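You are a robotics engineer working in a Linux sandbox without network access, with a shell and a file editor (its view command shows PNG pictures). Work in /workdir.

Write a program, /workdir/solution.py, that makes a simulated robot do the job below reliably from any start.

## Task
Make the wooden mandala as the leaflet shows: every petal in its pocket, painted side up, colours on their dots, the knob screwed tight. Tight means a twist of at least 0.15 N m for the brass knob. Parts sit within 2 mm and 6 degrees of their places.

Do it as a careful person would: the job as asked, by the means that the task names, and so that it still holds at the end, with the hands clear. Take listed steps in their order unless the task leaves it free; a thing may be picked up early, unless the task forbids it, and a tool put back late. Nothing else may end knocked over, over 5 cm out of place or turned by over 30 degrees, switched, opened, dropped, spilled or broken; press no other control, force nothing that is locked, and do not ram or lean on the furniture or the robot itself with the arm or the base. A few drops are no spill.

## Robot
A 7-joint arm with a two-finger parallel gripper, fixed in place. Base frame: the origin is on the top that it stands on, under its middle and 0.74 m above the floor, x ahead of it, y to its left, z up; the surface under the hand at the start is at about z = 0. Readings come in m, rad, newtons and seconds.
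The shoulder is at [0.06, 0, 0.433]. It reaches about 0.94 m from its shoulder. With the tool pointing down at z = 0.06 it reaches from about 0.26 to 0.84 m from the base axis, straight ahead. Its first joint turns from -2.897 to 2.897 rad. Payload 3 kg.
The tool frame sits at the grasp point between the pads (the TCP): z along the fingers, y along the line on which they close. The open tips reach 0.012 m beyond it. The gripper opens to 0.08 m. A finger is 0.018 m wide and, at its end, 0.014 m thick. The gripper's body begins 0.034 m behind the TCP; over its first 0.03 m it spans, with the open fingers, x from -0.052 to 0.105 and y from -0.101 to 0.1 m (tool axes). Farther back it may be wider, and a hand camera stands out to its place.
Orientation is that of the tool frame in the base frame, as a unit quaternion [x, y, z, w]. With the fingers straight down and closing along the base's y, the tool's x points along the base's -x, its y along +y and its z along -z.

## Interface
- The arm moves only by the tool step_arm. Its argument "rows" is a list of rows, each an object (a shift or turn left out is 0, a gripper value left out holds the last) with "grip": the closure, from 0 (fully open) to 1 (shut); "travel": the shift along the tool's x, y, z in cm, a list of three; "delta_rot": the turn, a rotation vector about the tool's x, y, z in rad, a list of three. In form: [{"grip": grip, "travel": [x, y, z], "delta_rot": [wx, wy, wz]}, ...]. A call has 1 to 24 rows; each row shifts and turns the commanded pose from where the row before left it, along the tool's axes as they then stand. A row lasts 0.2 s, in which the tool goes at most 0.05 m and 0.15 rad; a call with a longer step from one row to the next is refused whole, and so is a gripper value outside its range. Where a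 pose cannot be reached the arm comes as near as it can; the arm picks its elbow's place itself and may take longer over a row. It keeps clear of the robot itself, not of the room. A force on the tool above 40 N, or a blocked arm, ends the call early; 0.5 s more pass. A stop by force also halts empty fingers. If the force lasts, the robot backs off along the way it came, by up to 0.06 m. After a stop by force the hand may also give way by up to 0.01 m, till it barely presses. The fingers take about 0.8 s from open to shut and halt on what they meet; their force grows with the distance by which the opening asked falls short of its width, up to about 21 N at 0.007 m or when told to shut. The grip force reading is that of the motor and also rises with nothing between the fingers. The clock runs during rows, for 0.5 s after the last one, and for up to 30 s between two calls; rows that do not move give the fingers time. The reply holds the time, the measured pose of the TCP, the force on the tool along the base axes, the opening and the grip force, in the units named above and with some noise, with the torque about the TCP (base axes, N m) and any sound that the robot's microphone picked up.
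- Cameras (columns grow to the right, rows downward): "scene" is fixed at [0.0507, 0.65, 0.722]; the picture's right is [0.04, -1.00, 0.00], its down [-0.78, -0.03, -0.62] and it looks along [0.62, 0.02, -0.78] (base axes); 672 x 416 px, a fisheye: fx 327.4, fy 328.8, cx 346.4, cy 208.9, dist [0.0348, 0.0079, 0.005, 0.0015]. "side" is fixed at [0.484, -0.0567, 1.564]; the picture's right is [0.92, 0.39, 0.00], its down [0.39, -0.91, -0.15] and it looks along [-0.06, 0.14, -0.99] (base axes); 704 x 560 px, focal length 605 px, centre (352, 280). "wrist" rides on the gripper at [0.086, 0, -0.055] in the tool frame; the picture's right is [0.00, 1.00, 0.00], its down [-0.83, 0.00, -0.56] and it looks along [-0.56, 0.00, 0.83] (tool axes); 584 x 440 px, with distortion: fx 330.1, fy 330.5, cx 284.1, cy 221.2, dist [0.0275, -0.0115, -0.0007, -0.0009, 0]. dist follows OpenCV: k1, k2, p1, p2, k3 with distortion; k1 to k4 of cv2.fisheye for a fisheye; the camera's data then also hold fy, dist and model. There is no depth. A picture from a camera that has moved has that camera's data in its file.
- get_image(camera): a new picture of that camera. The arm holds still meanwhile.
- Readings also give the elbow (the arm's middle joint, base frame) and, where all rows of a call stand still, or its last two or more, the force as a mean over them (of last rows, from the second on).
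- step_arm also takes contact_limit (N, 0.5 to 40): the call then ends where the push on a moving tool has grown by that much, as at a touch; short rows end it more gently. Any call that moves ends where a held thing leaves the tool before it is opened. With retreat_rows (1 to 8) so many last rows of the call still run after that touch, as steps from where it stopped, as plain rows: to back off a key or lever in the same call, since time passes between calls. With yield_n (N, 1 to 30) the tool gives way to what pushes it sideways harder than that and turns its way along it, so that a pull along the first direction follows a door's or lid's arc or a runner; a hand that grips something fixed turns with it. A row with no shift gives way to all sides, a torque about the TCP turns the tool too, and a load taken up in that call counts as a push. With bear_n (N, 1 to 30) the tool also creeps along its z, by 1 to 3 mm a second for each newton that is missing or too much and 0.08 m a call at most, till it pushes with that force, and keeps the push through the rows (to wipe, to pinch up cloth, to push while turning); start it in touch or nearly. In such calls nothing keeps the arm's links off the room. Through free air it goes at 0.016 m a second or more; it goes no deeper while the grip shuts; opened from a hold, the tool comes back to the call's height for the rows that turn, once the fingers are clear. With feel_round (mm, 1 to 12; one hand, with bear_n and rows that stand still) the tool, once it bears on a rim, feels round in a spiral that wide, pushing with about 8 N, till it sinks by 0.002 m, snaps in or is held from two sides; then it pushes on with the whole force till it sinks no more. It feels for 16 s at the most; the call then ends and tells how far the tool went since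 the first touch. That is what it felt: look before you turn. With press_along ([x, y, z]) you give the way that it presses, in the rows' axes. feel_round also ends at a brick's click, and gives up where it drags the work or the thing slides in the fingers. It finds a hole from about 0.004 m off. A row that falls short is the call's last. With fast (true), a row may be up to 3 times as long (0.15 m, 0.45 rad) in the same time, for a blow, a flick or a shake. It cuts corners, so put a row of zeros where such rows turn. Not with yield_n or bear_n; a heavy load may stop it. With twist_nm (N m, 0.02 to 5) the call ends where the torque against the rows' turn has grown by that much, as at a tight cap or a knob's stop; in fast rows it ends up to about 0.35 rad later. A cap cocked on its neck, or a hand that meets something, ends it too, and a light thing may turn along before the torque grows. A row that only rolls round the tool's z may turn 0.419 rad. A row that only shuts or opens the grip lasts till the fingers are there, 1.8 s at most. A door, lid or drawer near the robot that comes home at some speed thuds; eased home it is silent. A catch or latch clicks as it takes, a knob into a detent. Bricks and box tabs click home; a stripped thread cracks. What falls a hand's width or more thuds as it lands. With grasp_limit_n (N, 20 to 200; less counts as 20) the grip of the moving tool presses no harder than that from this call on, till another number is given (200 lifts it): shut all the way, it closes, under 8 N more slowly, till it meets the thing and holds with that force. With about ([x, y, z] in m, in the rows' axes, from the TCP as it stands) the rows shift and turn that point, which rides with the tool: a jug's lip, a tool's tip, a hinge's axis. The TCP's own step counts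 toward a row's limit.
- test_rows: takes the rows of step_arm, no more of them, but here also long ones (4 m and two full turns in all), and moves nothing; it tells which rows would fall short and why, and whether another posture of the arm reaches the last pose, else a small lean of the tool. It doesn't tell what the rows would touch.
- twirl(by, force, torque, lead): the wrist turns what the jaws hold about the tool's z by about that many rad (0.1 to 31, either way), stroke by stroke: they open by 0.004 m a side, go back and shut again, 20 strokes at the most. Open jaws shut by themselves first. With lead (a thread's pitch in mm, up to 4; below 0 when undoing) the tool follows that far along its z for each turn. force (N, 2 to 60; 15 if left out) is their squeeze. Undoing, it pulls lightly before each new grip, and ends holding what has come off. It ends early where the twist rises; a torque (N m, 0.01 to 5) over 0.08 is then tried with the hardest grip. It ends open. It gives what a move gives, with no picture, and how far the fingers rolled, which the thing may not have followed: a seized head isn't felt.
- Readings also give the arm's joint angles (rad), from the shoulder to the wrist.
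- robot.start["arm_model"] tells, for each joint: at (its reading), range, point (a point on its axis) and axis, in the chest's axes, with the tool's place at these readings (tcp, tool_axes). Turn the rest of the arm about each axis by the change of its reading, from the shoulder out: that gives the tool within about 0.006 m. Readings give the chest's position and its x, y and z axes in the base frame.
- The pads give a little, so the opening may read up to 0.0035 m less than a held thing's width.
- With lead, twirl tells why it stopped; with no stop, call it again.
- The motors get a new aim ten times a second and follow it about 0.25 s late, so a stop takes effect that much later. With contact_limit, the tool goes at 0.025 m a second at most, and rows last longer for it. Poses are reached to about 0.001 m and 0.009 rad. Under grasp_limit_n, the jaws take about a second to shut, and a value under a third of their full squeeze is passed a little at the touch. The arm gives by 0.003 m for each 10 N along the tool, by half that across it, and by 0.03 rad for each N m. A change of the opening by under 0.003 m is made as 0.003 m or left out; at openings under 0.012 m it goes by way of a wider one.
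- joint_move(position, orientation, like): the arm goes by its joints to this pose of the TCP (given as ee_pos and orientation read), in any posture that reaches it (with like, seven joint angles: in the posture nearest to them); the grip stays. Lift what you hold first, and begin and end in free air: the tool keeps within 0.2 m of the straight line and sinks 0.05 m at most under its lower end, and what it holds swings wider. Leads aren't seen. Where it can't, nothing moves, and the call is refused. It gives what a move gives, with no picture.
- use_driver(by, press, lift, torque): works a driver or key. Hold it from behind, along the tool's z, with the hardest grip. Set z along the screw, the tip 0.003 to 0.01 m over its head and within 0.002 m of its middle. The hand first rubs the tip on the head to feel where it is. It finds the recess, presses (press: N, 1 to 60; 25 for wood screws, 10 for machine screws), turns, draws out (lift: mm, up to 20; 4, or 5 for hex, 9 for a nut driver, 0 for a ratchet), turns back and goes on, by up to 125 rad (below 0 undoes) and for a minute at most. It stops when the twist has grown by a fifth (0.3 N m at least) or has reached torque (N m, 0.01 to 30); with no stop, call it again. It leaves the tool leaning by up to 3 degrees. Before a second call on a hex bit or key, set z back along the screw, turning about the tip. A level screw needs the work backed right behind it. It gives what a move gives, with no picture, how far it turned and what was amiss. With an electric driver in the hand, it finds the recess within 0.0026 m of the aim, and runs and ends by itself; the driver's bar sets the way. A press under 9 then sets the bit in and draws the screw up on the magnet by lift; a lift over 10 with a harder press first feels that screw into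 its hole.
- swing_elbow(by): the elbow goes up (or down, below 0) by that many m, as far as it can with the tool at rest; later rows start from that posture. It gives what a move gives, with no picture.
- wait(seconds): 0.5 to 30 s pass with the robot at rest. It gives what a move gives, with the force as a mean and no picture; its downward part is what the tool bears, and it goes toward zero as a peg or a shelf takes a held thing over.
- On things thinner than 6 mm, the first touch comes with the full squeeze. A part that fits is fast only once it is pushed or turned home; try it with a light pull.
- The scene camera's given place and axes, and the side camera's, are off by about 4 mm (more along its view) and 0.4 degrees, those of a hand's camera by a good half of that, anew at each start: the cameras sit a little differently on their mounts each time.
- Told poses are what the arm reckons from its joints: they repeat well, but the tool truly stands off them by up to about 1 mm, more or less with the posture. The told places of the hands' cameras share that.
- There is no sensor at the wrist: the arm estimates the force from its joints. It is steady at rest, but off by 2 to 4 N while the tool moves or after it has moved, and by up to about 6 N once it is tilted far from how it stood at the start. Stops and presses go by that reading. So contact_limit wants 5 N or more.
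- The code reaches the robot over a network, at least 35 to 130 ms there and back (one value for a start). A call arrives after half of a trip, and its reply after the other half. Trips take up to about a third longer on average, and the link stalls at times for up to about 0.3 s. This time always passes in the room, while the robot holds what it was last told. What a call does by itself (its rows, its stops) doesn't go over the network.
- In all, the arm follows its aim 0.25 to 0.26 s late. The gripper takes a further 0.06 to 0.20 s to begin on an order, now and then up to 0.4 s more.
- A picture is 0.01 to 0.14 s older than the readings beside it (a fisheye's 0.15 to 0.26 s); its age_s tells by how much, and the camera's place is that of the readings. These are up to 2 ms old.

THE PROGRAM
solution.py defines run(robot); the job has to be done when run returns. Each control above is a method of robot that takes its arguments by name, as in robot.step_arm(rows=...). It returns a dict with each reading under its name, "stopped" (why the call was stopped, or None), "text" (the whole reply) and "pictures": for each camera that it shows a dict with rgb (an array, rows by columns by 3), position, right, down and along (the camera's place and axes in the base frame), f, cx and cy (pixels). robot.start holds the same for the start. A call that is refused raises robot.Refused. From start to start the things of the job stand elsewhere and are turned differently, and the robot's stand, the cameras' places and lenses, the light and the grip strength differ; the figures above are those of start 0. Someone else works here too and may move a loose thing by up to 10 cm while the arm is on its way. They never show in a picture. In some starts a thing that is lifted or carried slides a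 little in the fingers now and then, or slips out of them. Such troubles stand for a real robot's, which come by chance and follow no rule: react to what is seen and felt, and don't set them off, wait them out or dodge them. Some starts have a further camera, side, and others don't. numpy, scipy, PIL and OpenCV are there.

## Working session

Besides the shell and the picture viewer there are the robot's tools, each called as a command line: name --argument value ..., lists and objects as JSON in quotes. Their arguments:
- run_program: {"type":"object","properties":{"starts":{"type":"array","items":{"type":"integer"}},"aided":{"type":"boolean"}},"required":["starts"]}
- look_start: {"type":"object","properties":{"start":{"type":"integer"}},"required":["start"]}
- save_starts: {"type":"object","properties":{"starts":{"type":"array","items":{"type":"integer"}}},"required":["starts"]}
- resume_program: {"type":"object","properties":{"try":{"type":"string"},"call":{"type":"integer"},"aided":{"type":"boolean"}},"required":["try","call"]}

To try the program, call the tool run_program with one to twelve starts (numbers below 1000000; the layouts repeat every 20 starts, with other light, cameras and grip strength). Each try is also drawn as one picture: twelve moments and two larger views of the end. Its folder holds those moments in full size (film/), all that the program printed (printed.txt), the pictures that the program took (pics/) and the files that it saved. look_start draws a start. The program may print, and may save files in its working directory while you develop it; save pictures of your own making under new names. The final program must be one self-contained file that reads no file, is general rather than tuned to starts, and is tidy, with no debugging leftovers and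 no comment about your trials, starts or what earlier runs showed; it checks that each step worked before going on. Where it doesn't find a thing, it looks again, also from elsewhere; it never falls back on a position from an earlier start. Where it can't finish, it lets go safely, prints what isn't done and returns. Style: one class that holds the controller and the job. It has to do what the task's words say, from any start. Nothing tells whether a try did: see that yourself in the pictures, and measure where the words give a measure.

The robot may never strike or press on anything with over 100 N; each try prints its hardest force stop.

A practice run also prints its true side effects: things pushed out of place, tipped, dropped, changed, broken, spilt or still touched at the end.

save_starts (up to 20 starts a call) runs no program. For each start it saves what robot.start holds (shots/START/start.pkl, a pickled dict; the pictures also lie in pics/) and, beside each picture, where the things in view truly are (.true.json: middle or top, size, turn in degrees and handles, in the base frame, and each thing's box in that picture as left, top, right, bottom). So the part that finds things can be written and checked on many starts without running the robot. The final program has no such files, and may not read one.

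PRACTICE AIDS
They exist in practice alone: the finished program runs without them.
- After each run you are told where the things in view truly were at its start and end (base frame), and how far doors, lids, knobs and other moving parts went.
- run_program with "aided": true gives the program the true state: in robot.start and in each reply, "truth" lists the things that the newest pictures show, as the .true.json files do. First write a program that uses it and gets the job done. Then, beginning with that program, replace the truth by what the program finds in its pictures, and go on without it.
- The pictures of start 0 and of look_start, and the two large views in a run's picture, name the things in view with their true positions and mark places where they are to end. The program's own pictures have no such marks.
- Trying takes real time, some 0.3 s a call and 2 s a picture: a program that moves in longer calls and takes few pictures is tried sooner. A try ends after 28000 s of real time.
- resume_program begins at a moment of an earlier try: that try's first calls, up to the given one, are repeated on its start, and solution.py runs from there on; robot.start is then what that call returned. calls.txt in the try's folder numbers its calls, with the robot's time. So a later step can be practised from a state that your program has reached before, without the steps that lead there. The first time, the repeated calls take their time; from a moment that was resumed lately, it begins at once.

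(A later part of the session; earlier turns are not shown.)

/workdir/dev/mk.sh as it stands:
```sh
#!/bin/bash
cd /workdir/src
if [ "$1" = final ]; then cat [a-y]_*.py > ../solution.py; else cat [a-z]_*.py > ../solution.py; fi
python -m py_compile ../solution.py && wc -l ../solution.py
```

```bash
cd /workdir; sed -n 330,640p src/e_job.py; cat src/z_debug.py; cat dev/p1.py; cat dev/lib.py
```

```text
                elif not item.exact or apart(item.pose, pose) > 0.015:
                    item.pose, item.exact = pose, False
        ring = at_height(circle(0, 0, 50, 8), 0.01)
        self.loose = [item for item in self.loose if any(item is other for other in seen) or not (
            shown(bare, carry(item.pose, ring)).all() and apart(item.pose, view.camera) < 1.2 * view.camera[2, 3])]

    def measure(self, view, name, spot):
        """The pose of a part that shows at a spot of the table, lying flat there, on the board or askew; or None."""
        eye = view.camera[:3, 3]
        raised = [(BOARD_TOP, ASKEW), (0.01, ASKEW), (0.035, ASKEW)] * bool(apart(spot, self.board) < BOARD_RADIUS + 0.04)
        for height, spread in [(0, RESTING)] + raised + [(0.006, ASKEW)]:
            place = eye + (spot[:3, 3] + 0.01 * UP - eye) * (1 - height / (eye[2] - self.level - 0.01))
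            pose = measure_part(view, name, flat(*place[:2], self.level + height), 0.02, spread)
            if pose is not None and pose[2, 3] > self.level - 0.003:
                if lean_of(pose) < 0.04:
                    pose = flat(*pose[:3, 3], yaw_of(pose))
                return pose
        return None

    def survey(self, wanted=None):
        """Looks over the table: all of it, or more closely till a part of the wanted name shows."""
        spots = [(-0.15, 0.3), (0.17, 0.36), (0.17, -0.36), (-0.15, -0.3), (-0.25, 0)]
        if wanted:
            spots = [(0, 0)] + spots + [(x, y) for y in (-0.45, -0.25, 0.25, 0.45) for x in (-0.28, 0, 0.28)]
        for x, y in spots:
            point = carry(self.table, np.array([x, y, 0]))
            if distance(point, [solid(box((-0.2, 0.16), (-0.15, 0.24), (-1, 1)))]) < 0:
                point[:2] += 0.12 * point[:2] / np.linalg.norm(point[:2])
            view = self.look_at(point, 0.34 if wanted else 0.42, vary=1.0 if wanted else 0.0)
            if view is not None:
                self.note_parts(view, bool(wanted))
            if any(item.name == wanted and item.misses < 3 for item in self.loose):
                return

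    def locate(self, name):
        """A loose part of this name whose pose is known exactly, after as much looking as that takes; or None."""
        surveys = 0
        for _ in range(16):
            items = [item for item in self.loose if item.name == name and item.misses < 3]
            if not items:
                if surveys == 2:
                    return None
                surveys += 1
                self.survey(name)
                continue
            item = min(items, key=lambda item: (item.misses, not item.exact, apart(item.pose, self.tool)))
            if item.exact:
                return item
            view = self.look_at(item.pose[:3, 3] + 0.01 * UP, 0.19 + 0.03 * item.misses, vary=item.misses)
            item.misses += 1
            if view is not None:
                near_board = apart(item.pose, self.board) < BOARD_RADIUS + 0.06
                if near_board:
                    self.track_board(view)
                self.note_parts(view, near_board)
            if item.exact:
                item.misses -= 1
        return None

    def confirm(self, item, view):
        """Measures a loose part again. True if it still lies where it was."""
        view = self.behind_things(view)
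        spread = (0.002, 0.002, 0.0003, 1e-3, 1e-3, 1e-3) if item.name == 'knob' else RESTING
        share, pose = fit_part(view, item.name, item.pose, spread, (8, 4, 2))
        step = offset(item.pose, pose)
        if share > 0.7 and np.linalg.norm(step[:3]) < 0.004 and np.linalg.norm(step[3:]) < 0.1:
            item.pose = pose if lean_of(pose) > 0.04 else flat(*pose[:3, 3], yaw_of(pose))
            return True
        item.exact = False
        self.note_parts(view, apart(item.pose, self.board) < BOARD_RADIUS + 0.06)
        return False

    def track_held(self, view):
        """Measures how the held part sits in the fingers. True if the picture shows it."""
        name, guess = self.held.name, self.tool @ self.held.pose
        spread = (0.002, 0.002, 0.0003, 1e-3, 1e-3, 1e-3) if name == 'knob' else (0.002, 0.002, 0.002, 0.05, 0.05, 0.05)
        share, pose = fit_part(view, name, guess, spread, (8, 4, 2))
        if share < 0.75 and name != 'knob':
            part = KINDS[name]
            found = [fit_part(view, name, search(view, grey, part.art, part.outline, nudge(guess, [0, 0, z, 0, pitch, 0]), 0.02,
                                                 0.001, np.linspace(-0.3, 0.3, 7), 3)[1], ASKEW, (10, 6, 3, 2))
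                     for z, pitch in ((0, 0), (-0.006, 0), (0, 0.2), (0, -0.2))]
            share, pose = max(found, key=lambda fit: fit[0])
        if share < 0.7:
            return False
        self.held.pose = np.linalg.inv(self.tool) @ pose
        return True

    def sits(self, seat, view):
        """Whether a picture shows a part in its seat, flat and all the way down."""
        home = self.board @ seat.pose
        part = KINDS[seat.name]
        above = [other for other in self.seats if other.filled and other.pose[2, 3] > seat.pose[2, 3]]
        view = covered(self.behind_things(view), [carry(self.board @ other.pose, KINDS[other.name].body) for other in above])
        share, pose = fit_part(view, seat.name, home, (0.002, 0.002, 0.002, 0.05, 0.05, 0.05), (6, 3, 2))
        step = offset(home, pose)
        return (share > 0.7 and np.linalg.norm(step[:2]) < 0.0018 and abs(step[2]) < 0.0013
                and np.linalg.norm(step[3:5]) < 0.045 and (part.repeats > 1 or abs(step[5]) < 0.07))

    # ------------------------------------------------------------ handling

    def still_holds(self):
        """Whether the part is still between the fingers. If not, it is to be looked for below them."""
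        if self.held and abs(self.gap - self.held.width + 0.001) > 0.0045:
            self.add_loose(self.held.name, flat(*self.tool[:2, 3], self.level), False)
            self.held = None
            self.set_gap(min(WIDEST, self.gap + 0.012))
        return self.held is not None

    def pick_up(self, item, plan):
        """Takes a part, if it still lies where it was. True once it hangs in the fingers."""
        self.set_gap(plan.opening)
        if not self.travel(plan.start):
            item.failed.append(item.pose @ plan.grip)
            return False
        if not self.confirm(item, self.look()):
            return False
        tool = item.pose @ plan.grip
        reached = self.glide(shifted(tool, 0.55 * plan.rise))
        for _ in range(2):
            if reached and not self.glide(tool, 0.004, contact_limit=TOUCH):
                continue
            break
        if not reached or np.linalg.norm(self.tool[:3, 3] - tool[:3, 3]) > 0.0025:
            self.glide(shifted(tool, plan.rise))
            item.failed.append(tool)
            item.exact = False
            return False
        self.command('step_arm', rows=[{'grip': 1.0}])
        self.loose = [other for other in self.loose if other is not item]
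        self.held = SimpleNamespace(name=item.name, width=plan.width,
                                    pose=shifted(np.linalg.inv(self.tool) @ item.pose, np.zeros(3)))
        self.held.pose[1, 3] = np.linalg.inv(plan.grip)[1, 3]
        if not self.still_holds():
            self.set_gap(plan.opening)
            self.loose[-1].failed = item.failed + [tool]
        self.glide(shifted(tool, plan.rise))
        return self.still_holds()

    def let_go(self, rise=LIFT):
        """Opens the fingers a little and lifts the hand off the part. Gives the pose where the part was left."""
        pose = self.tool @ self.held.pose
        self.set_gap(self.gap + 0.0055)
        self.held = None
        self.rise(rise)
        return pose

    def lower(self, depth):
        """Goes down gently by depth, or till the held part bears on something."""
        goal = shifted(self.aim, -depth * UP)
        return self.glide(goal, 0.001 if depth < 0.02 else 0.002, contact_limit=TOUCH)

    def free_places(self, near):
        """Poses on bare table where a part is easy to take, the nearest to a pose first."""
        places = [carry(self.table, np.array([x, y, 0])) for x in np.arange(-0.3, 0.1, 0.04) for y in np.arange(-0.44, 0.45, 0.04)]
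        places = [flat(*place[:2], self.level) for place in places
                  if 0.3 < np.linalg.norm((place - SHOULDER)[:2]) < 0.62 and distance(place + 0.08 * UP, self.walls) > 0.1]
        return sorted((place for place in places if apart(place, self.board) > BOARD_RADIUS + 0.07
                       and all(apart(place, item.pose) > 0.085 for item in self.loose)), key=lambda place: apart(place, near))

    def put_down(self, pose):
        """Lays the held part on the table at a pose."""
        for _ in range(2):
            end = self.stances(pose @ np.linalg.inv(self.held.pose), self.gap + 0.006, [slab(self.level - 0.01)], LIFT * UP)
            if end is None or not self.travel(end.joints[(end.cost + 0.15 * np.linalg.norm(end.joints - self.joints, axis=1)).argmin()]):
                return False
            self.lower(LIFT + 0.004)
            if self.still_holds():
                self.add_loose(self.held.name, flat(*(self.tool @ self.held.pose)[:2, 3], self.level), False)
                self.let_go()
            return True

    def lay_aside(self):
        """Frees the hand of what it holds, onto the nearest bare piece of table."""
        for place in self.free_places(self.tool)[:12]:
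            if not self.still_holds():
                return
            for spin in (0, 1, -1):
                if self.held and self.put_down(place @ flat(0, 0, 0, yaw_of(self.tool @ self.held.pose) + spin)):
                    return

    def seats_for(self, name):
        """The empty seats of a part as (cost, pose, seat); those that are hard to reach are to be filled first."""
        return [(4 * np.linalg.norm((self.board @ seat.pose)[:2, 3] - SHOULDER[:2]) * (name == 'dotted'),
                 self.board @ seat.pose @ flat(0, 0, 0, 2 * np.pi * k / KINDS[name].repeats), seat)
                for seat in self.seats if seat.name == name and not seat.filled for k in range(KINDS[name].repeats)]

    def relay(self, item):
        """Moves a part that cannot go straight to its seat to a place from which it can."""
        for place in self.free_places(item.pose)[:9:4]:
            yaws = np.arange(8) * np.pi / 4 + yaw_of(item.pose)
            trials = [SimpleNamespace(name=item.name, pose=place @ flat(0, 0, 0, yaw), failed=[]) for yaw in yaws]
            onward = [(self.choose_grip(trial, self.seats_for(item.name)), trial.pose) for trial in trials]
            places = [(0.5 * plan.cost, pose, None) for plan, pose in onward if plan]
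            plan = places and self.choose_grip(item, places, spare=True)
            if plan:
                if self.pick_up(item, plan):
                    self.put_down(plan.pose)
                return
        item.misses += 1
        item.exact = False

    def over_seat(self, plan):
        """Brings the held part over its seat and measures both. Gives the tool's pose that seats it, or None."""
        if not self.travel(plan.end) or not self.still_holds():
            return None
        view = self.look()
        if not self.track_held(view) or not self.track_board(view):
            return None
        return view

    def insert(self, plan):
        """Lowers the held part into its seat, and lets go. True if it was left there."""
        seat, home = plan.seat, np.linalg.inv(self.board) @ plan.pose
        entry = (BOARD_TOP if seat.name not in ('disc', 'knob') else STUD_TOP) - home[2, 3]
        if not self.travel(plan.end):
            return False
        for attempt in range(4):
            if not self.still_holds():
                return False
            view = self.look()
            if not self.track_held(view) or not self.track_board(view):
                return False
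            goal = self.board @ home @ np.linalg.inv(self.held.pose)
            waiting = shifted(goal, self.lift_over(plan.pose) * UP)
            if not self.glide(waiting) or not self.close_in(shifted(goal, (entry + 0.0018) * UP)):
                return False
            for _ in range(2):
                self.lower(self.tool[2, 3] - goal[2, 3] + 0.0008)
                short = self.tool[2, 3] - goal[2, 3]
                if short < (entry + 0.0012 if seat.name == 'knob' else 0.0022):
                    break
            if not self.still_holds():
                return False
            if seat.name == 'knob':
                if abs(short - entry) < 0.002 or short < entry:
                    return True
            elif short < entry - 0.0025:
                self.let_go()
                return True
            self.glide(waiting)
        return False

    def screw_down(self, seat):
        """Turns the knob, which stands on the stud, till it is tight. True if it got tight."""
        for _ in range(10):
            self.command('twirl', by=9.0, force=15, torque=0.2, lead=1.25)
            self.aim, self.held = self.tool, None
            if 'rose to the torque' in self.reading['text']:
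                self.rise(LIFT)
                return True
        self.rise(LIFT)
        return False

    def fit(self, name):
        """Brings one part of this name into its seat. True once it is seen to sit there."""
        for _ in range(10):
            item = self.locate(name)
            if item is None:
                return False
            plan = self.choose_grip(item, self.seats_for(name))
            if plan is None:
                self.relay(item)
            elif self.pick_up(item, plan) and self.insert(plan):
                if name == 'knob':
                    plan.seat.filled = self.screw_down(plan.seat)
                else:
                    view = self.look()
                    plan.seat.filled = True
                    self.track_board(view)
                    plan.seat.filled = self.sits(plan.seat, view)
                if plan.seat.filled:
                    return True
                self.add_loose(name, flat(*plan.pose[:2, 3], self.level), False)
            if self.still_holds():
                self.lay_aside()
        return False

    def build(self):
        self.rise(max(0.0, 0.42 - self.tool[2, 3]))
        view, self.board = self.find_board()
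        self.find_leaflet(view)
        self.calibrate()
        self.survey()
        for step in LEAFLET_STEPS:
            missing = [name for name in step if not self.fit(name)]
            if missing:
                raise RuntimeError('I cannot seat: ' + ', '.join(missing))

    def run(self):
        try:
            self.build()
            print('The mandala is done.')
        except RuntimeError as trouble:
            print(f'Not done. {trouble}.')
            if self.still_holds():
                self.lay_aside()
        self.rise(0.05)


def run(robot):
    Mandala(robot).run()


# ---------------------------------------------------------------- DEBUG (not part of the final program)
import pickle as _pickle, time as _time, traceback as _tb, functools as _ft
_LOG = []
_T = open('trace.txt', 'w')
_depth = [0]
np.set_printoptions(suppress=True, linewidth=200, precision=4)
def _fmt(x):
    if isinstance(x, np.ndarray) and x.shape == (4, 4): return f'<{x[0,3]*1e3:.1f} {x[1,3]*1e3:.1f} {x[2,3]*1e3:.1f} y{np.degrees(yaw_of(x)):.1f} l{np.degrees(lean_of(x)):.1f}>'
    if isinstance(x, np.ndarray): return str(np.round(x, 3)) if x.size < 9 else 'arr'
    if isinstance(x, SimpleNamespace):
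        if hasattr(x, 'rgb'): return 'view'
        return '{' + ' '.join(f'{k}={_fmt(v)}' for k, v in vars(x).items() if k not in ('failed', 'start', 'end', 'seat')) + '}'
    if isinstance(x, (list, tuple)): return '[' + ' '.join(_fmt(v) for v in x) + ']' if len(x) < 5 else f'list{len(x)}'
    if isinstance(x, (float, np.floating)): return f'{x:.4g}'
    return str(x)
def _say(*a):
    _T.write('  ' * _depth[0] + ' '.join(str(x) for x in a) + '\n'); _T.flush()
def _wrap(name):
    f = getattr(Mandala, name)
    @_ft.wraps(f)
    def g(self, *a, **k):
        t = _time.process_time()
        if name in _BIG: _say(f'> {name}', *map(_fmt, a), f'@{self.reading["clock"]}')
        _depth[0] += 1
        try: r = f(self, *a, **k)
        finally: _depth[0] -= 1
        extra = ''
        if name == 'track_board': extra = _fmt(self.board)
        if name == 'track_held' and self.held: extra = _fmt(self.held.pose) + ' world ' + _fmt(self.tool @ self.held.pose)
        if name == 'close_in': extra = str(np.round(np.r_[self.tool[:3, 3] - a[0][:3, 3], offset(a[0], self.tool)[3:]] * 1e3, 2))
        if name == 'calibrate': extra = f'{self.mount*1e3} {_fmt(self.board)} {[s.name for s in self.seats[:7]]}'
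        if name in ('note_parts',): extra = ' '.join(f'{i.name}{"*"*i.exact}({i.pose[0,3]*1e3:.0f},{i.pose[1,3]*1e3:.0f})' for i in self.loose)
        _say(f'{"<" if name in _BIG else "-"} {name}', *([] if name in _BIG else map(_fmt, a)), '=', _fmt(r), extra, f'cpu {_time.process_time()-t:.1f}')
        return r
    setattr(Mandala, name, g)
_BIG = [n for n in ('fit', 'locate', 'relay', 'pick_up', 'insert', 'screw_down', 'lay_aside', 'survey', 'calibrate', 'find_board', 'find_leaflet', 'put_down', 'audit', 'turn_over', 'recover_board', 'tighten', 'study') if hasattr(Mandala, n)]
for _n in _BIG + [n for n in ('choose_grip', 'look_at', 'travel', 'track_board', 'track_held', 'sits', 'confirm', 'note_parts', 'close_in', 'lower') if hasattr(Mandala, n)]: _wrap(_n)
_fp = fit_part
def fit_part(view, name, guess, *a, **k):
    r = _fp(view, name, guess, *a, **k)
    _say('  fit', name, f'{r[0]:.2f}', _fmt(r[1]), np.round(offset(guess, r[1]) * 1e3, 1))
    return r
class _Robot:
    def __init__(s, r): s.r = r; s.start = r.start; s.Refused = r.Refused; s.last = r.start; s.n = 0
    def __getattr__(s, name):
        def call(**k):
            try: r = getattr(s.r, name)(**k)
            except s.r.Refused as e: _say('  REFUSED', name, str(e)[:200]); s.n += 1; raise
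            s.n += 1
            if name == 'get_image':
                _LOG.append((s.n, {k: v for k, v in s.last.items() if k != 'pictures'}, r['pictures']['wrist'], r.get('truth'))); _say(f'  pic {len(_LOG)-1} call {s.n}')
            else:
                s.last = r
                if r['stopped'] or name not in ('step_arm', 'joint_move') or 'thud' in r['text'] or 'sound' in r['text']:
                    rest = [l for l in r['text'].split('\n') if l.split(':')[0] not in ('clock', 'ee_pos', 'orientation', 'force', 'moment', 'finger_gap', 'grasp_force', 'joint angles', 'elbow', 'chest position', 'chest axes', "joints allow a turn about the tool's z of")]
                    _say(f'  call {s.n}', name, r['ee_pos'], 'F', r['force'], r['moment'], 'gap', r['finger_gap'], r['grasp_force'], str(r['stopped'])[:70], str(rest)[:330] if name != 'step_arm' or 'changed by as much' not in r['text'] else '')
                if name == 'joint_move' and np.abs(np.array(r['joint angles']) - k['like']).max() > 0.12 and not r['stopped']: _say('  posture off', np.round(np.array(r['joint angles']) - k['like'], 2), np.round(k['like'], 2))
                if name == 'step_arm' and k['rows'][0].get('grip') == 1.0: _say('  shut', r['finger_gap'], r['grasp_force'])
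            return r
        return call
def run(robot):
    r = _Robot(robot); job = Mandala(r)
    try: job.run()
    except Exception: _say(_tb.format_exc()); raise
    finally:
        _pickle.dump(_LOG, open('log.pkl', 'wb')); _pickle.dump({k: v for k, v in vars(job).items() if k not in ('robot', 'reading')}, open('state.pkl', 'wb'))
from lib import *
# offline planning check on all layouts, with true poses and a fake arm
LAY=pickle.load(open('layouts.pkl','rb')); NAME=lambda t:t['name'].split()[0 if 'petal' in t['name'] else 1]
class Fake:
    Refused=KeyError
    def __init__(s): s.start=s.make(np.array([0,0,0,2.2,0,.9,0.]),.08); s.moves=0
    def make(s,q,gap):
        T=tool_at(q); s.q=q; s.gap=gap; return {'ee_pos':T[:3,3],'orientation':Rotation.from_matrix(T[:3,:3]).as_quat(),'joint angles':q,'finger_gap':gap,'stopped':None}
    def joint_move(s,position,orientation,like): s.moves+=1; s.top=max(getattr(s,'top',0),position[2]); return s.make(np.array(like),s.gap)
    def step_arm(s,rows,**k): return s.make(s.q,.08*(1-rows[0]['grip']) if 'grip' in rows[0] else s.gap)
def setup(n):
    r=Fake(); j=Mandala(r); B,L=LAY[n]; j.board=flat(*B[:2,3],0,yaw_of(L)-np.pi/7); j.table=pose=L
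    fences = [((1, 0, 0), TABLE_BACK), ((0, 1, 0), TABLE_SIDE), ((0, -1, 0), TABLE_SIDE)]
    j.walls += [solid(carry(pose, SHEET))] + [np.array([np.r_[-pose[:3, :3] @ way, pose[:3, :3] @ way @ pose[:3, 3] + far]], np.float32) for way, far in fences]
    places=[(c,2*k+1,OUTER_SEAT,POCKET_FLOOR) for k,c in enumerate('red pink purple blue green yellow orange'.split())]+[('dotted',2*k,INNER_SEAT,POCKET_FLOOR) for k in range(7)]+[('disc',0,0,HUB_TOP),('knob',0,0,.048)]
    j.seats=[SimpleNamespace(name=name, pose=flat(0, 0, 0, k * np.pi / POCKETS) @ flat(radius, 0, z), filled=False) for name,k,radius,z in places]
    for t in truth(n): j.add_loose(NAME(t),flat(*t['centre'][:2],0,np.radians(t['yaw'])),True)
    return r,j
def go(j,r,item,plan):
    j.set_gap(plan.opening); r.moves=0; ok1=j.travel(plan.start); m1=r.moves; r.moves=0; r.top=0
    j.held=SimpleNamespace(name=item.name,pose=np.linalg.inv(plan.grip),width=plan.width); j.set_gap(plan.width); j.loose=[o for o in j.loose if o is not item]
    ok2=j.travel(plan.end); j.held=None
    return f'{np.pi-lean_of(plan.grip):.2f}'+('' if ok1 else ' NOWAY1')+('' if ok2 else ' NOWAY2')+(f' h{r.top:.2f}' if r.top>.14 else '')
if __name__=='__main__':
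  for n in map(int,sys.argv[1:]):
    r,j=setup(n); out=[]; t0=time.time()
    for step in LEAFLET_STEPS:
        for name in step:
            item=min([i for i in j.loose if i.name==name],key=lambda i:apart(i.pose,j.tool))
            plan=j.choose_grip(item,j.seats_for(name)); s=name[:3]+' '
            if plan is None:
                res=[]; j.pick_up=lambda item,plan:res.append(plan); j.relay(item)
                if not res: out.append(s+f'IMPOSSIBLE{item.pose[:2,3]}'); j.loose=[o for o in j.loose if o is not item]; continue
                s+='RELAY '+go(j,r,item,res[0])+' > '; item=j.add_loose(name,res[0].pose,True); plan=j.choose_grip(item,j.seats_for(name))
            s+=go(j,r,item,plan); plan.seat.filled=True
            if s[4:]!='0.00': out.append(s)
    print(n,f'{time.time()-t0:.0f}s',' | '.join(out),flush=True)
import sys,glob,pickle,time,json
for f in sorted(glob.glob('/workdir/src/[a-y]_*.py')): exec(compile(open(f).read(),f,'exec'))
np.set_printoptions(suppress=True,linewidth=200,precision=4)
def save(path,rgb): cv2.imwrite(path,np.ascontiguousarray(np.clip(rgb,0,255).astype(np.uint8)[...,::-1]))
def logof(run): return pickle.load(open(f'/workdir/runs/{run}/log.pkl','rb'))
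def toolpose(r): return pose_of(r['ee_pos'],Rotation.from_quat(r['orientation']).as_matrix())
def overlay(view,items,scale=2):
    im=cv2.resize(np.clip(view.rgb*(1-0.3*view.hidden[...,None]),0,255).astype(np.uint8),None,fx=scale,fy=scale,interpolation=cv2.INTER_CUBIC)
    for pts in items:
        for u in project(view,pts): cv2.circle(im,tuple(np.clip(np.round(((u+.5)*scale-.5)*16),-1e6,1e6).astype(int).tolist()),12,(0,255,255),-1,cv2.LINE_AA,4)
    return im
def sheet(ims,n,path='/workdir/v/a.png'):
    ims=list(ims)
    while len(ims)%n: ims.append(ims[0]*0)
    save(path,np.vstack([np.hstack(ims[k:k+n]) for k in range(0,len(ims),n)]))
def truth(n): return json.load(open(f'/workdir/shots/{n%20}/pics/000_side.true.json'))['things']
def fingers0(tool,gap):
    out=[]
    for s in (1,-1):
        out.append(carry(tool,np.array([(x,s*(gap/2+y),z) for x in(-.009,.009) for y,z in((0,.012),(.014,.012),(0,-.008),(.016,-.008))])))
        out.append(carry(tool,np.array([(x,s*(gap/2+y),z) for x in(-.011,.011) for y,z in((0,-.006),(.016,-.006),(0.01,-.045),(.032,-.045))])))
    return out
def calib(views,board,mount=np.zeros(6),reaches=(6,3,2)):
    step=np.r_[np.zeros(6),mount]
    for reach in reaches:
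        pose=nudge(board,step[:6])
        for v in views: v.camera=nudge(v.told,step[6:])
        E=[find_edges(v,bluish(v.rgb),BOARD,refine(v,bluish(v.rgb),BOARD,pose,[.01,.01,.005,.005,.005,.05],(reach,3))[1],2) for v in views]
        f=lambda s: np.concatenate([edge_errors(v,e,nudge(board,s[:6]),nudge(v.told,s[6:])) for v,e in zip(views,E)])
        step=solve(f,step,np.array([.02,.02,.005,1e-5,1e-5,.1,.005,.005,.005,.01,.01,.01]),reach/2)
    for v in views: v.camera=nudge(v.told,step[6:])
    return nudge(board,step[:6]),step[6:],f(step).std()
def calib(views,board,mount=np.zeros(6)):
    E=[]
    for v in views:
        im=bluish(v.rgb); q,p=refine(v,im,BOARD,board,[.01,.01,.005,.01,.01,.05],(12,5,2)); E.append(find_edges(v,im,BOARD,p,2))
    f=lambda s: np.concatenate([edge_errors(v,e,nudge(board,s[:6]),nudge(nudge(v.told,s[6:12]),s[12+6*i:18+6*i])) for i,(v,e) in enumerate(zip(views,E))])
    sp=np.r_[[.02,.02,.002,1e-5,1e-5,.1,.004,.004,.004,.006,.006,.006],[3e-4,3e-4,3e-4,6e-4,6e-4,6e-4]*len(views)]
    step=np.zeros(len(sp))
    for tol in (3,0.4): step=solve(f,step,sp,tol)
    for v in views: v.camera=nudge(v.told,step[6:12])
    return nudge(board,step[:6]),step[6:12],f(step).std()
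def backproject(v,pose,z,uv):
    K=np.array([[v.focal[0],0,v.centre[0]],[0,v.focal[1],v.centre[1]],[0,0,1]])
    n=cv2.undistortPoints(uv.reshape(-1,1,2).astype(float),K,v.dist).reshape(-1,2); c=np.linalg.inv(pose)@v.camera
    r=np.c_[n,np.ones(len(n))]@c[:3,:3].T; return (c[:3,3]+r*((z-c[2,3])/r[:,2])[:,None])[:,:2]
def segdist(P,path):
    a,b=path[:-1],path[1:]; d=b-a; t=np.clip(((P[:,None]-a)*d).sum(2)/(d*d).sum(1),0,1); w=P[:,None]-a-t[...,None]*d
    D=np.linalg.norm(w,axis=2); j=D.argmin(1); i=np.arange(len(P)); return D[i,j]*np.sign(w[i,j,0]*d[j,1]-w[i,j,1]*d[j,0])
```

```bash
cd /workdir; dev/mk.sh; ls runs shots/0 shots/0/pics; cd dev; python p1.py 0 1 3 2>&1 | tail
```

```text
1360 ../solution.py
runs:
002_start1
003_start1
004_start18
005_start18
006_start18
007_start1
008_start20
008_start21
008_start22
008_start23
008_start24
008_start25
008_start26
008_start27
008_start28
008_start29
009_start24

shots/0:
pics
start.pkl

shots/0/pics:
000_scene.json
000_scene.png
000_scene.true.json
000_side.json
000_side.png
000_side.true.json
000_wrist.json
000_wrist.png
000_wrist.true.json
0 14s red 0.15 | pur 0.72 | blu 0.15 | dot RELAY 0.72 > 0.00 | dot RELAY 0.72 > 0.00 | dis 0.15 | kno 0.00 h0.22
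1 39s blu 0.15 h0.23 | dot RELAY 0.00 > 0.00 | dot 0.00 h0.23 | dot 0.00 h0.23 | dis 0.00 h0.37
3 18s yel 0.30 | dot 0.15 h0.23 | dot 0.00 h0.38
```

View /workdir/start0/pics/000_side.png

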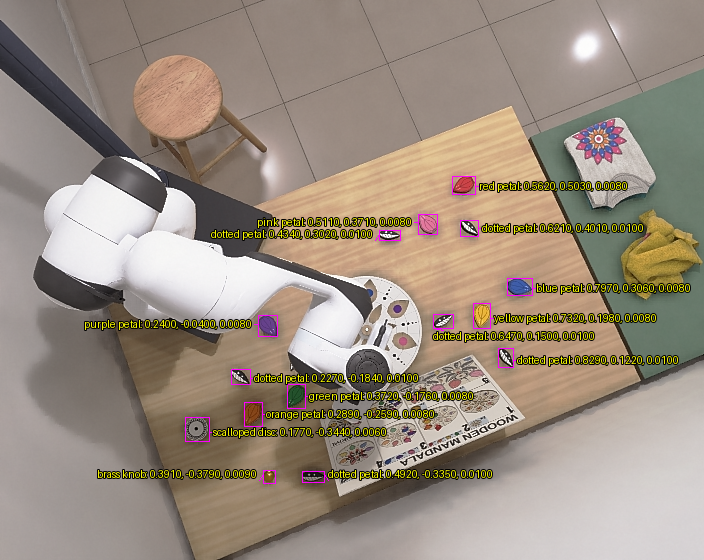

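run_program --starts '[3]' --aided true

```text
start 3: the program ran to its end; ended at 642 s after 522 calls; force stops 2, the hardest at 40 N; side effects: none; picture: runs/010_start3/film.png
truly, at the start (base frame, m): red petal middle [0.38, 0.312, 0.008], turned -109.0 degrees; orange petal middle [0.147, -0.276, 0.008], turned -42.0 degrees; yellow petal middle [0.629, 0.041, 0.008], turned -113.0 degrees; green petal middle [0.205, -0.441, 0.008], turned -177.0 degrees; blue petal middle [0.647, 0.347, 0.008], turned -121.0 degrees; purple petal middle [0.246, -0.165, 0.008], turned -64.0 degrees; pink petal middle [0.559, 0.134, 0.008], turned 150.0 degrees; dotted petal middle [0.734, 0.043, 0.01], turned 46.0 degrees; dotted petal middle [0.356, -0.428, 0.01], turned -98.0 degrees; dotted petal middle [0.409, 0.408, 0.01], turned 59.0 degrees; dotted petal middle [0.06, -0.211, 0.01], turned -59.0 degrees; dotted petal middle [0.271, 0.223, 0.01], turned 5.0 degrees; dotted petal middle [0.341, -0.225, 0.01], turned 44.0 degrees; dotted petal middle [0.637, 0.189, 0.01], turned -145.0 degrees; scalloped disc middle [0.269, -0.322, 0.006], turned -102.0 degrees; brass knob middle [0.191, -0.213, 0.009], turned -3.0 degrees
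truly, at the end (base frame, m): red petal middle [0.476, -0.094, 0.025], turned -45.0 degrees; orange petal middle [0.393, -0.123, 0.025], turned -97.0 degrees; yellow petal middle [0.319, -0.076, 0.025], turned -148.0 degrees; green petal middle [0.31, 0.01, 0.025], turned 161.0 degrees; blue petal middle [0.371, 0.072, 0.025], turned 109.0 degrees; purple petal middle [0.457, 0.062, 0.025], turned 58.0 degrees; pink petal middle [0.504, -0.012, 0.025], turned 6.0 degrees; dotted petal middle [0.45, -0.039, 0.027], turned -19.0 degrees; dotted petal middle [0.378, -0.064, 0.027], turned -122.0 degrees; dotted petal middle [0.428, 0.409, 0.01], turned 59.0 degrees; dotted petal middle [0.446, 0.004, 0.027], turned 32.0 degrees; dotted petal middle [0.42, -0.069, 0.027], turned -70.0 degrees; dotted petal middle [0.356, -0.028, 0.027], turned -174.0 degrees; dotted petal middle [0.41, 0.027, 0.027], turned 83.0 degrees; scalloped disc middle [0.269, -0.322, 0.006], turned -102.0 degrees; brass knob middle [0.191, -0.213, 0.009], turned -3.0 degrees
Not done. I cannot seat: dotted.
```

```bash
cd /workdir/runs/010_start3; ls; wc trace.txt; head -c 14000 trace.txt
```

```text
calls.txt
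film
film.png
log.pkl
pics
printed.txt
solution.py
state.pkl
trace.txt
  728  9181 60104 trace.txt
> find_board @2.4
  - travel [-0.028 -0.551  0.023  2.388  0.009  1.604 -0.011] = True  cpu 0.0
    pic 0 call 3
< find_board = [view <409.3 -25.5 0.0 y-19.5 l0.0>]  cpu 0.3
> find_leaflet view @4.4
< find_leaflet = None  cpu 1.1
> calibrate @4.4
    - travel [ 0.057  0.235 -0.129  2.324  0.029  1.182 -0.025] = True  cpu 0.0
      pic 1 call 5
  - look_at [ 0.409 -0.025  0.02 ] 0.3 0 [-0.073 -0.423  0.277] = view  cpu 0.1
    - travel [ 0.107  0.119 -0.032  2.867  0.006  0.156  1.642] = True  cpu 0.0
      pic 2 call 7
  - look_at [ 0.407 -0.025  0.02 ] 0.24 0.6 [-1.573 -1.923 -1.223] = view  cpu 0.1
    - travel [-1.204  0.4    0.67   2.727 -2.516  0.088  1.642] = True  cpu 0.0
      pic 3 call 9
  - look_at [ 0.407 -0.025  0.02 ] 0.22 0.85 [-0.073 -0.423  0.277] = view  cpu 0.1
    - travel [-1.747  0.609  1.235  2.744 -1.306  0.591 -0.749] = True  cpu 0.0
      pic 4 call 11
  - look_at [ 0.407 -0.025  0.02 ] 0.24 0.6 [1.427 1.077 1.777] = view  cpu 0.1
    - travel [-0.758  0.179  0.465  2.728 -1.893  0.131 -1.112] = True  cpu 0.0
      pic 5 call 13
  - look_at [ 0.407 -0.025  0.02 ] 0.24 0.3 [3.027 2.677 3.377] = view  cpu 0.1
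< calibrate = None [ 0.9784 -1.7116 -4.2194  3.8712  2.4425 -1.5368] <404.7 -22.5 -0.1 y-19.3 l0.0> ['pink', 'purple', 'blue', 'green', 'yellow', 'orange', 'red'] cpu 1.5
> survey @22.1
    - travel [ 0.373  0.156  0.142  2.211 -0.454  0.672 -1.764] = True  cpu 0.0
      pic 6 call 15
  - look_at [0.519 0.289 0.   ] 0.42 = view  cpu 0.1
  - note_parts view False = None yellow(631,47) red(381,317) pink(564,131) blue(648,351) dotted(100,61) dotted(413,402) dotted(640,186) cpu 0.6
    - travel [ 0.188  0.713 -0.086  1.338 -0.26   0.991 -1.836] = True  cpu 0.0
      pic 7 call 17
  - look_at [0.788 0.105 0.   ] 0.42 = view  cpu 0.1
  - note_parts view False = None yellow(631,47) red(381,317) pink(564,131) blue(648,351) dotted(100,61) dotted(413,402) dotted(640,186) dotted(732,41) cpu 0.5
    - travel [-1.099 -0.086 -0.028  2.486 -0.438  0.767 -1.329] = True  cpu 0.2
      pic 8 call 20
  - look_at [ 0.279 -0.404  0.   ] 0.42 = view  cpu 0.3
  - note_parts view False = None yellow(631,47) red(381,317) pink(564,131) blue(648,351) dotted(100,61) dotted(413,402) dotted(640,186) dotted(732,41) disc(268,-322) green(210,-441) knob(191,-217) orange(143,-272) purple(244,-160) dotted(65,-222) dotted(351,-434) dotted(330,-240) cpu 0.5
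    - travel [-1.046 -0.287  0.119  2.647 -0.202  1.339 -0.314] = True  cpu 0.0
      pic 9 call 22
  - look_at [ 0.164 -0.234  0.   ] 0.42 = view  cpu 0.1
  - note_parts view False = None yellow(631,47) red(381,317) pink(564,131) blue(648,351) dotted(100,61) dotted(413,402) dotted(640,186) dotted(732,41) disc(268,-322) green(210,-441) knob(191,-217) orange(143,-272) purple(244,-160) dotted(65,-222) dotted(351,-434) dotted(330,-240) cpu 0.5
    - travel [ 0.518 -0.313  0.111  2.664  0.086  1.385  0.048] = True  cpu 0.0
      pic 10 call 24
  - look_at [0.237 0.147 0.   ] 0.42 = view  cpu 0.1
  - note_parts view False = None yellow(631,47) red(381,317) pink(564,131) blue(648,351) dotted(100,61) dotted(413,402) dotted(640,186) dotted(732,41) disc(268,-322) green(210,-441) knob(191,-217) orange(143,-272) purple(244,-160) dotted(65,-222) dotted(351,-434) dotted(330,-240) dotted(270,223) cpu 0.5
< survey = None  cpu 3.2
> fit green @40.7
  > locate green @40.7
      - travel [-1.119  0.537 -0.1    2.226  0.004  0.674 -0.17 ] = True  cpu 0.1
        pic 11 call 27
    - look_at [ 0.21  -0.441  0.01 ] 0.19 = view  cpu 0.2
        fit disc 1.00 <269.3 -322.5 -0.6 y0.6 l0.1> [ 0.2  0.1 -0.6 -2.5 -0.4 10.8]
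        fit green 1.00 <205.7 -441.5 -1.0 y-177.0 l0.1> [  0.4   0.1  -0.9   0.7  -1.1 -59.5]
        fit dotted 1.00 <356.3 -428.6 -0.2 y-98.6 l0.1> [ -0.5  -0.2  -0.2  -1.3  -1.3 -37.4]
        fit dotted 1.00 <355.1 -428.5 0.7 y-99.0 l0.8> [ -0.2   5.2  -5.2 -12.1  -8.5 -45.8]
    - note_parts view False = None yellow(631,47) red(381,317) pink(564,131) blue(648,351) dotted(100,61) dotted(413,402) dotted(640,186) dotted(732,41) disc*(269,-323) green*(206,-441) knob(191,-217) orange(143,-272) purple(244,-160) dotted(65,-222) dotted(351,-420) dotted(330,-240) dotted(270,223) cpu 1.0
  < locate = {name=green pose=<205.7 -441.5 -1.0 y-177.0 l0.0> exact=True misses=0}  cpu 1.2
  - choose_grip {name=green pose=<205.7 -441.5 -1.0 y-177.0 l0.0> exact=True misses=0} [[0 <310.1 10.8 16.9 y160.7 l0.0> {name=green pose=<-100.3 0.0 17.0 y180.0 l0.0> filled=False}]] = {cost=1.149 grip=<-7.0 0.0 18.8 y-0.0 l180.0> width=0.041 opening=0.054 rise=[0.    0.    0.052] pose=<310.1 10.8 16.9 y160.7 l0.0>}  cpu 0.4
  > pick_up {name=green pose=<205.7 -441.5 -1.0 y-177.0 l0.0> exact=True misses=0} {cost=1.149 grip=<-7.0 0.0 18.8 y-0.0 l180.0> width=0.041 opening=0.054 rise=[0.    0.    0.052] pose=<310.1 10.8 16.9 y160.7 l0.0>} @46.2
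    - travel [-1.228  0.602 -0.005  2.409  0.023  0.131 -1.308] = True  cpu 0.0
      pic 12 call 30
        fit green 1.00 <206.0 -440.7 -0.7 y-176.9 l0.1> [-0.4 -0.7  0.3  0.1 -1.4  0.9]
    - confirm {name=green pose=<206.0 -440.7 -0.7 y-176.9 l0.0> exact=True misses=0} view = True  cpu 0.0
      shut 0.0409 25.1
  < pick_up = True  cpu 0.1
  > insert {cost=1.149 grip=<-7.0 0.0 18.8 y-0.0 l180.0> width=0.041 opening=0.054 rise=[0.    0.    0.052] pose=<310.1 10.8 16.9 y160.7 l0.0>} @57.6
    - travel [ 0.324  0.463 -0.006  2.68   2.18   0.003 -1.524] = True  cpu 0.0
      pic 13 call 36
        fit green 0.97 <310.6 11.2 69.0 y161.1 l0.0> [-0.2 -0.4  0.3  1.1 -0.5 -0.6]
    - track_held view = True <6.9 0.4 18.6 y-0.2 l179.9> world <310.6 11.2 69.0 y161.1 l0.0> cpu 0.0
    - track_board view = True <405.0 -22.5 -0.3 y-19.4 l0.0> cpu 0.0
    - close_in <316.7 8.1 43.2 y160.5 l179.9> = True [-0.18  0.39 -0.1  -1.8   0.02  1.04] cpu 0.0
    - lower 0.008505 = True  cpu 0.0
  < insert = True  cpu 0.1
    pic 14 call 47
  - track_board view = True <405.0 -22.6 -0.3 y-19.3 l0.0> cpu 0.1
      fit green 1.00 <310.6 10.4 16.3 y161.0 l0.0> [-0.3  0.1 -0.4  0.2  1.1  5.2]
  - sits {name=green pose=<-100.3 0.0 17.0 y180.0 l0.0> filled=True} view = True  cpu 0.0
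< fit = True  cpu 2.0
> fit yellow @71.9
  > locate yellow @71.9
          posture off [ 0.03  0.   -0.   -0.    0.13  0.01 -0.11] [ 0.15  0.62 -0.05  2.29  0.04 -0.07 -3.07]
      - travel [ 0.148  0.624 -0.051  2.292  0.037 -0.068 -3.068] = True  cpu 0.0
        pic 15 call 50
    - look_at [0.631 0.047 0.01 ] 0.19 = view  cpu 0.1
        fit yellow 1.00 <628.5 41.2 -0.7 y-113.1 l0.1> [ 0.4 -0.1 -0.6  0.2  2.  46.5]
        fit pink 0.21 <563.1 124.7 -0.2 y-162.5 l0.1> [  0.5  -0.9  -0.1   1.   -1.1 -31.5]
        fit pink 0.42 <566.7 126.4 6.3 y154.7 l14.4> [   5.7   -0.3    0.3    5.4 -252.     7.7]
        fit dotted 1.00 <734.2 43.0 -0.5 y45.9 l0.1> [-0.3 -0.  -0.4  1.6 -0.4 16.2]
        fit dotted 1.00 <733.7 43.6 -0.2 y46.0 l2.5> [ 1.1 -0.8 -6.1 43.5 -6.  18.1]
        fit dotted 1.00 <637.4 189.7 -0.2 y-145.1 l0.2> [ 0.2 -0.2 -0.2  2.8  1.1 48.5]
    - note_parts view False = None yellow*(629,41) red(381,317) pink(576,119) blue(648,351) dotted(100,61) dotted(413,402) dotted*(637,190) dotted(724,41) disc*(269,-323) knob(191,-217) orange(143,-272) purple(244,-160) dotted(65,-222) dotted(351,-420) dotted(330,-240) dotted(270,223) cpu 1.6
  < locate = {name=yellow pose=<628.5 41.2 -0.7 y-113.1 l0.0> exact=True misses=0}  cpu 1.7
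  - choose_grip {name=yellow pose=<628.5 41.2 -0.7 y-113.1 l0.0> exact=True misses=0} [[0 <320.0 -75.9 16.7 y-147.9 l0.0> {name=yellow pose=<-62.5 -78.4 17.0 y-128.6 l0.0> filled=False}]] = {cost=1.592 grip=<-5.0 0.5 18.8 y-156.0 l180.0> width=0.042 opening=0.055 rise=[0.    0.    0.052] pose=<320.0 -75.9 16.7 y-147.9 l0.0>}  cpu 0.5
  > pick_up {name=yellow pose=<628.5 41.2 -0.7 y-113.1 l0.0> exact=True misses=0} {cost=1.592 grip=<-5.0 0.5 18.8 y-156.0 l180.0> width=0.042 opening=0.055 rise=[0.    0.    0.052] pose=<320.0 -75.9 16.7 y-147.9 l0.0>} @76.7
    - travel [ 0.102  0.746 -0.018  2.044  0.036  0.352  1.609] = True  cpu 0.0
      pic 16 call 53
        fit yellow 1.00 <629.1 40.5 -0.5 y-113.0 l0.0> [0.4 0.8 0.2 0.7 0.4 0.8]
    - confirm {name=yellow pose=<629.1 40.5 -0.5 y-113.0 l0.0> exact=True misses=0} view = True  cpu 0.0
      shut 0.0418 25.3
  < pick_up = True  cpu 0.1
  > insert {cost=1.592 grip=<-5.0 0.5 18.8 y-156.0 l180.0> width=0.042 opening=0.055 rise=[0.    0.    0.052] pose=<320.0 -75.9 16.7 y-147.9 l0.0>} @92.6
    - travel [ 0.021  0.465  0.005  2.676  1.984 -0.002  0.205] = True  cpu 0.1
      pic 17 call 60
        fit yellow 1.00 <320.7 -75.3 69.6 y-148.1 l0.1> [-0.3  0.1  0.2  1.8  2.   0.1]
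    - track_held view = True <-3.8 -2.3 18.4 y-155.9 l179.9> world <320.7 -75.3 69.6 y-148.1 l0.1> cpu 0.0
    - track_board view = True <404.8 -22.8 -0.1 y-19.3 l0.0> cpu 0.0
    - close_in <323.8 -74.2 43.1 y56.2 l179.9> = True [-0.04  0.06 -0.38 -1.24  0.27  3.21] cpu 0.0
    - lower 0.008215 = True  cpu 0.0
  < insert = True  cpu 0.3
    pic 18 call 71
  - track_board view = True <404.8 -22.8 -0.1 y-19.3 l0.0> cpu 0.1
      fit yellow 1.00 <319.5 -76.0 16.4 y-148.1 l0.1> [ 0.3 -0.3 -0.4  1.5  1.2 -2.7]
  - sits {name=yellow pose=<-62.5 -78.4 17.0 y-128.6 l0.0> filled=True} view = True  cpu 0.0
< fit = True  cpu 2.6
> fit orange @107.0
  > locate orange @107.0
      - travel [-1.239  0.286  0.035  2.773  2.273  0.231  0.193] = True  cpu 0.0
        pic 19 call 74
    - look_at [ 0.143 -0.272  0.01 ] 0.19 = view  cpu 0.1
        fit knob 0.77 <191.3 -213.7 -0.2 y-0.0 l0.0> [-1.   1.3 -0.2 -0.   0.  -0. ]
        fit orange 1.00 <147.4 -276.0 -0.8 y-42.3 l0.1> [ 0.6  0.1 -0.8  0.3 -2.5 46.7]
        fit purple 1.00 <246.2 -164.7 -0.9 y-64.0 l0.2> [ 0.1  0.3 -0.8 -2.7 -3.3  4.4]
        fit purple 1.00 <246.1 -164.9 -0.8 y-64.2 l0.8> [ -2.7   3.3  -6.7  -9.  -10.7   1.7]
        fit dotted 1.00 <60.5 -210.7 -0.1 y-59.2 l0.1> [ -0.3  -0.2  -0.    0.8   1.2 -23.5]
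    - note_parts view False = None red(381,317) pink(576,119) blue(648,351) dotted(100,61) dotted(413,402) dotted*(637,190) dotted(724,41) disc*(269,-323) knob*(191,-214) orange*(147,-276) purple(242,-173) dotted*(61,-211) dotted(351,-420) dotted(330,-240) dotted(270,223) cpu 1.0
  < locate = {name=orange pose=<147.4 -276.0 -0.8 y-42.3 l0.0> exact=True misses=0}  cpu 1.1
  - choose_grip {name=orange pose=<147.4 -276.0 -0.8 y-42.3 l0.0> exact=True misses=0} [[0 <393.5 -122.5 16.9 y-96.5 l0.0> {name=orange pose=<22.3 -97.8 17.0 y-77.1 l0.0> filled=False}]] = {cost=1.289 grip=<-7.0 0.0 18.8 y-0.0 l180.0> width=0.041 opening=0.054 rise=[0.    0.    0.052] pose=<393.5 -122.5 16.9 y-96.5 l0.0>}  cpu 0.5
  > pick_up {name=orange pose=<147.4 -276.0 -0.8 y-42.3 l0.0> exact=True misses=0} {cost=1.289 grip=<-7.0 0.0 18.8 y-0.0 l180.0> width=0.041 opening=0.054 rise=[0.    0.    0.052] pose=<393.5 -122.5 16.9 y-96.5 l0.0>} @111.1
    - travel [-1.2    0.574  0.1    2.499  2.485 -0.089  0.277] = True  cpu 0.0
      pic 20 call 77
        fit orange 1.00 <147.5 -275.7 -0.8 y-42.3 l0.1> [-0.1  0.4  0.1  0.3 -2.6  0.2]
    - confirm {name=orange pose=<147.5 -275.7 -0.8 y-42.3 l0.0> exact=True misses=0} view = True  cpu 0.0
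      shut 0.0409 25.6
  < pick_up = True  cpu 0.1
  > insert {cost=1.289 grip=<-7.0 0.0 18.8 y-0.0 l180.0> width=0.041 opening=0.054 rise=[0.    0.    0.052] pose=<393.5 -122.5 16.9 y-96.5 l0.0>} @121.0
    - travel [-0.334  0.442 -0.003  2.768 -0.019 -0.069 -1.776] = True  cpu 0.0
      pic 21 call 83
        fit orange 0.97 <393.6 -122.2 69.8 y-96.4 l0.3> [-0.2  0.4  0.3  0.2  1.1  1.2]
    - track_held view = True <6.9 -0.4 18.3 y-0.2 l179.8> world <393.6 -122.2 69.8 y-96.4 l0.3> cpu 0.0
    - track_board view = True <405.0 -22.5 -0.4 y-19.4 l0.0> cpu 0.0
    - close_in <394.1 -115.4 42.8 y-96.7 l179.8> = True [-0.8  -0.25 -0.48  4.55 -1.58  1.63] cpu 0.0
    - lower 0.008124 = True  cpu 0.0
  < insert = True  cpu 0.2
    pic 22 call 94
  - track_board view = True <404.8 -22.5 -0.2 y-19.4 l0.0> cpu 0.1
      fit orange 1.00 <393.3 -122.6 16.5 y-96.6 l0.2> [ 0.4 -0.2 -0.4  1.8 -2.7 -2.1]
  - sits {name=orange pose=<22.3 -97.8 17.0 y-77.1 l0.0> filled=True} view = True  cpu 0.0
< fit = True  cpu 1.9
> fit red @136.1
  > locate red @136.1
      - travel [ 0.891  0.466 -0.066  2.399 -0.622  0.444 -0.677] = True  cpu 0.0
        pic 23 call 97
    - look_at [0.381 0.317 0.01 ] 0.19 = view  cpu 0.1
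        fit red 1.00 <379.9 312.6 -1.0 y-108.7 l0.1> [ 0.6 -0.4 -0.9  0.4 -1.4 10.1]
        fit dotted 0.99 <270.2 223.5 -0.2 y4.4 l0.1> [ -0.   -0.3  -0.2   0.6   2.5 -35.2]
        fit dotted 1.00 <408.7 408.3 -0.3 y59.3 l0.1> [ 0.4  0.3 -0.2 -0.9  0.3 25.3]
        fit dotted 1.00 <408.8 407.0 0.9 y59.4 l0.9> [  2.8   1.9  -5.  -14.    8.3  27.2]
    - note_parts view False = None red*(380,313) pink(576,119) blue(648,351) dotted(100,61) dotted(403,395) dotted*(637,190) dotted(724,41) disc*(269,-323) knob*(191,-214) purple(242,-173) dotted*(61,-211) dotted(351,-420) dotted(330,-240) dotted*(270,224) cpu 0.9
  < locate = {name=red pose=<379.9 312.6 -1.0 y-108.7 l0.0> exact=True misses=0}  cpu 1.0
  - choose_grip {name=red pose=<379.9 312.6 -1.0 y-108.7 l0.0> exact=True misses=0} [[0 <475.7 -93.5 16.8 y-45.1 l0.0> {name=red pose=<90.4 -43.5 17.0 y-25.7 l0.0> filled=False}]] = {cost=0.6017 grip=<-7.0 0.0 18.8 y-0.0 l180.0> width=0.041 opening=0.054 rise=[0.    0.    0.052] pose=<475.7 -93.5 16.8 y-45.1 l0.0>}  cpu 0.1
  > pick_up {name=red pose=<379.9 312.6 -1.0 y-108.7 l0.0> exact=True misses=0} {cost=0.6017 grip=<-7.0 0.0 18.8 y-0.0 l180.0> width=0.041 opening=0.054 rise=[0.    0.    0.052] pose=<475.7 -93.5 16.8 y-45.1 l0.0>} @140.2
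    - travel [ 0.789  0.588 -0.004  2.451  0.021  0.103 -0.479] = True  cpu 0.0
      pic 24 call 100
        fit red 0.99 <380.0 312.8 -0.7 y-108.8 l0.0> [-0.2  0.1  0.3 -0.4 -0.4 -1.4]
    - confirm {name=red pose=<380.0 312.8 -0.7 y-108.8 l0.0> exact=True misses=0} view = True  cpu 0.0
      shut 0.0409 25.2
  < pick_up = True  cpu 0.1
  > insert {cost=0.6017 grip=<-7.0 0.0 18.8 y-0.0 l180.0> width=0
```

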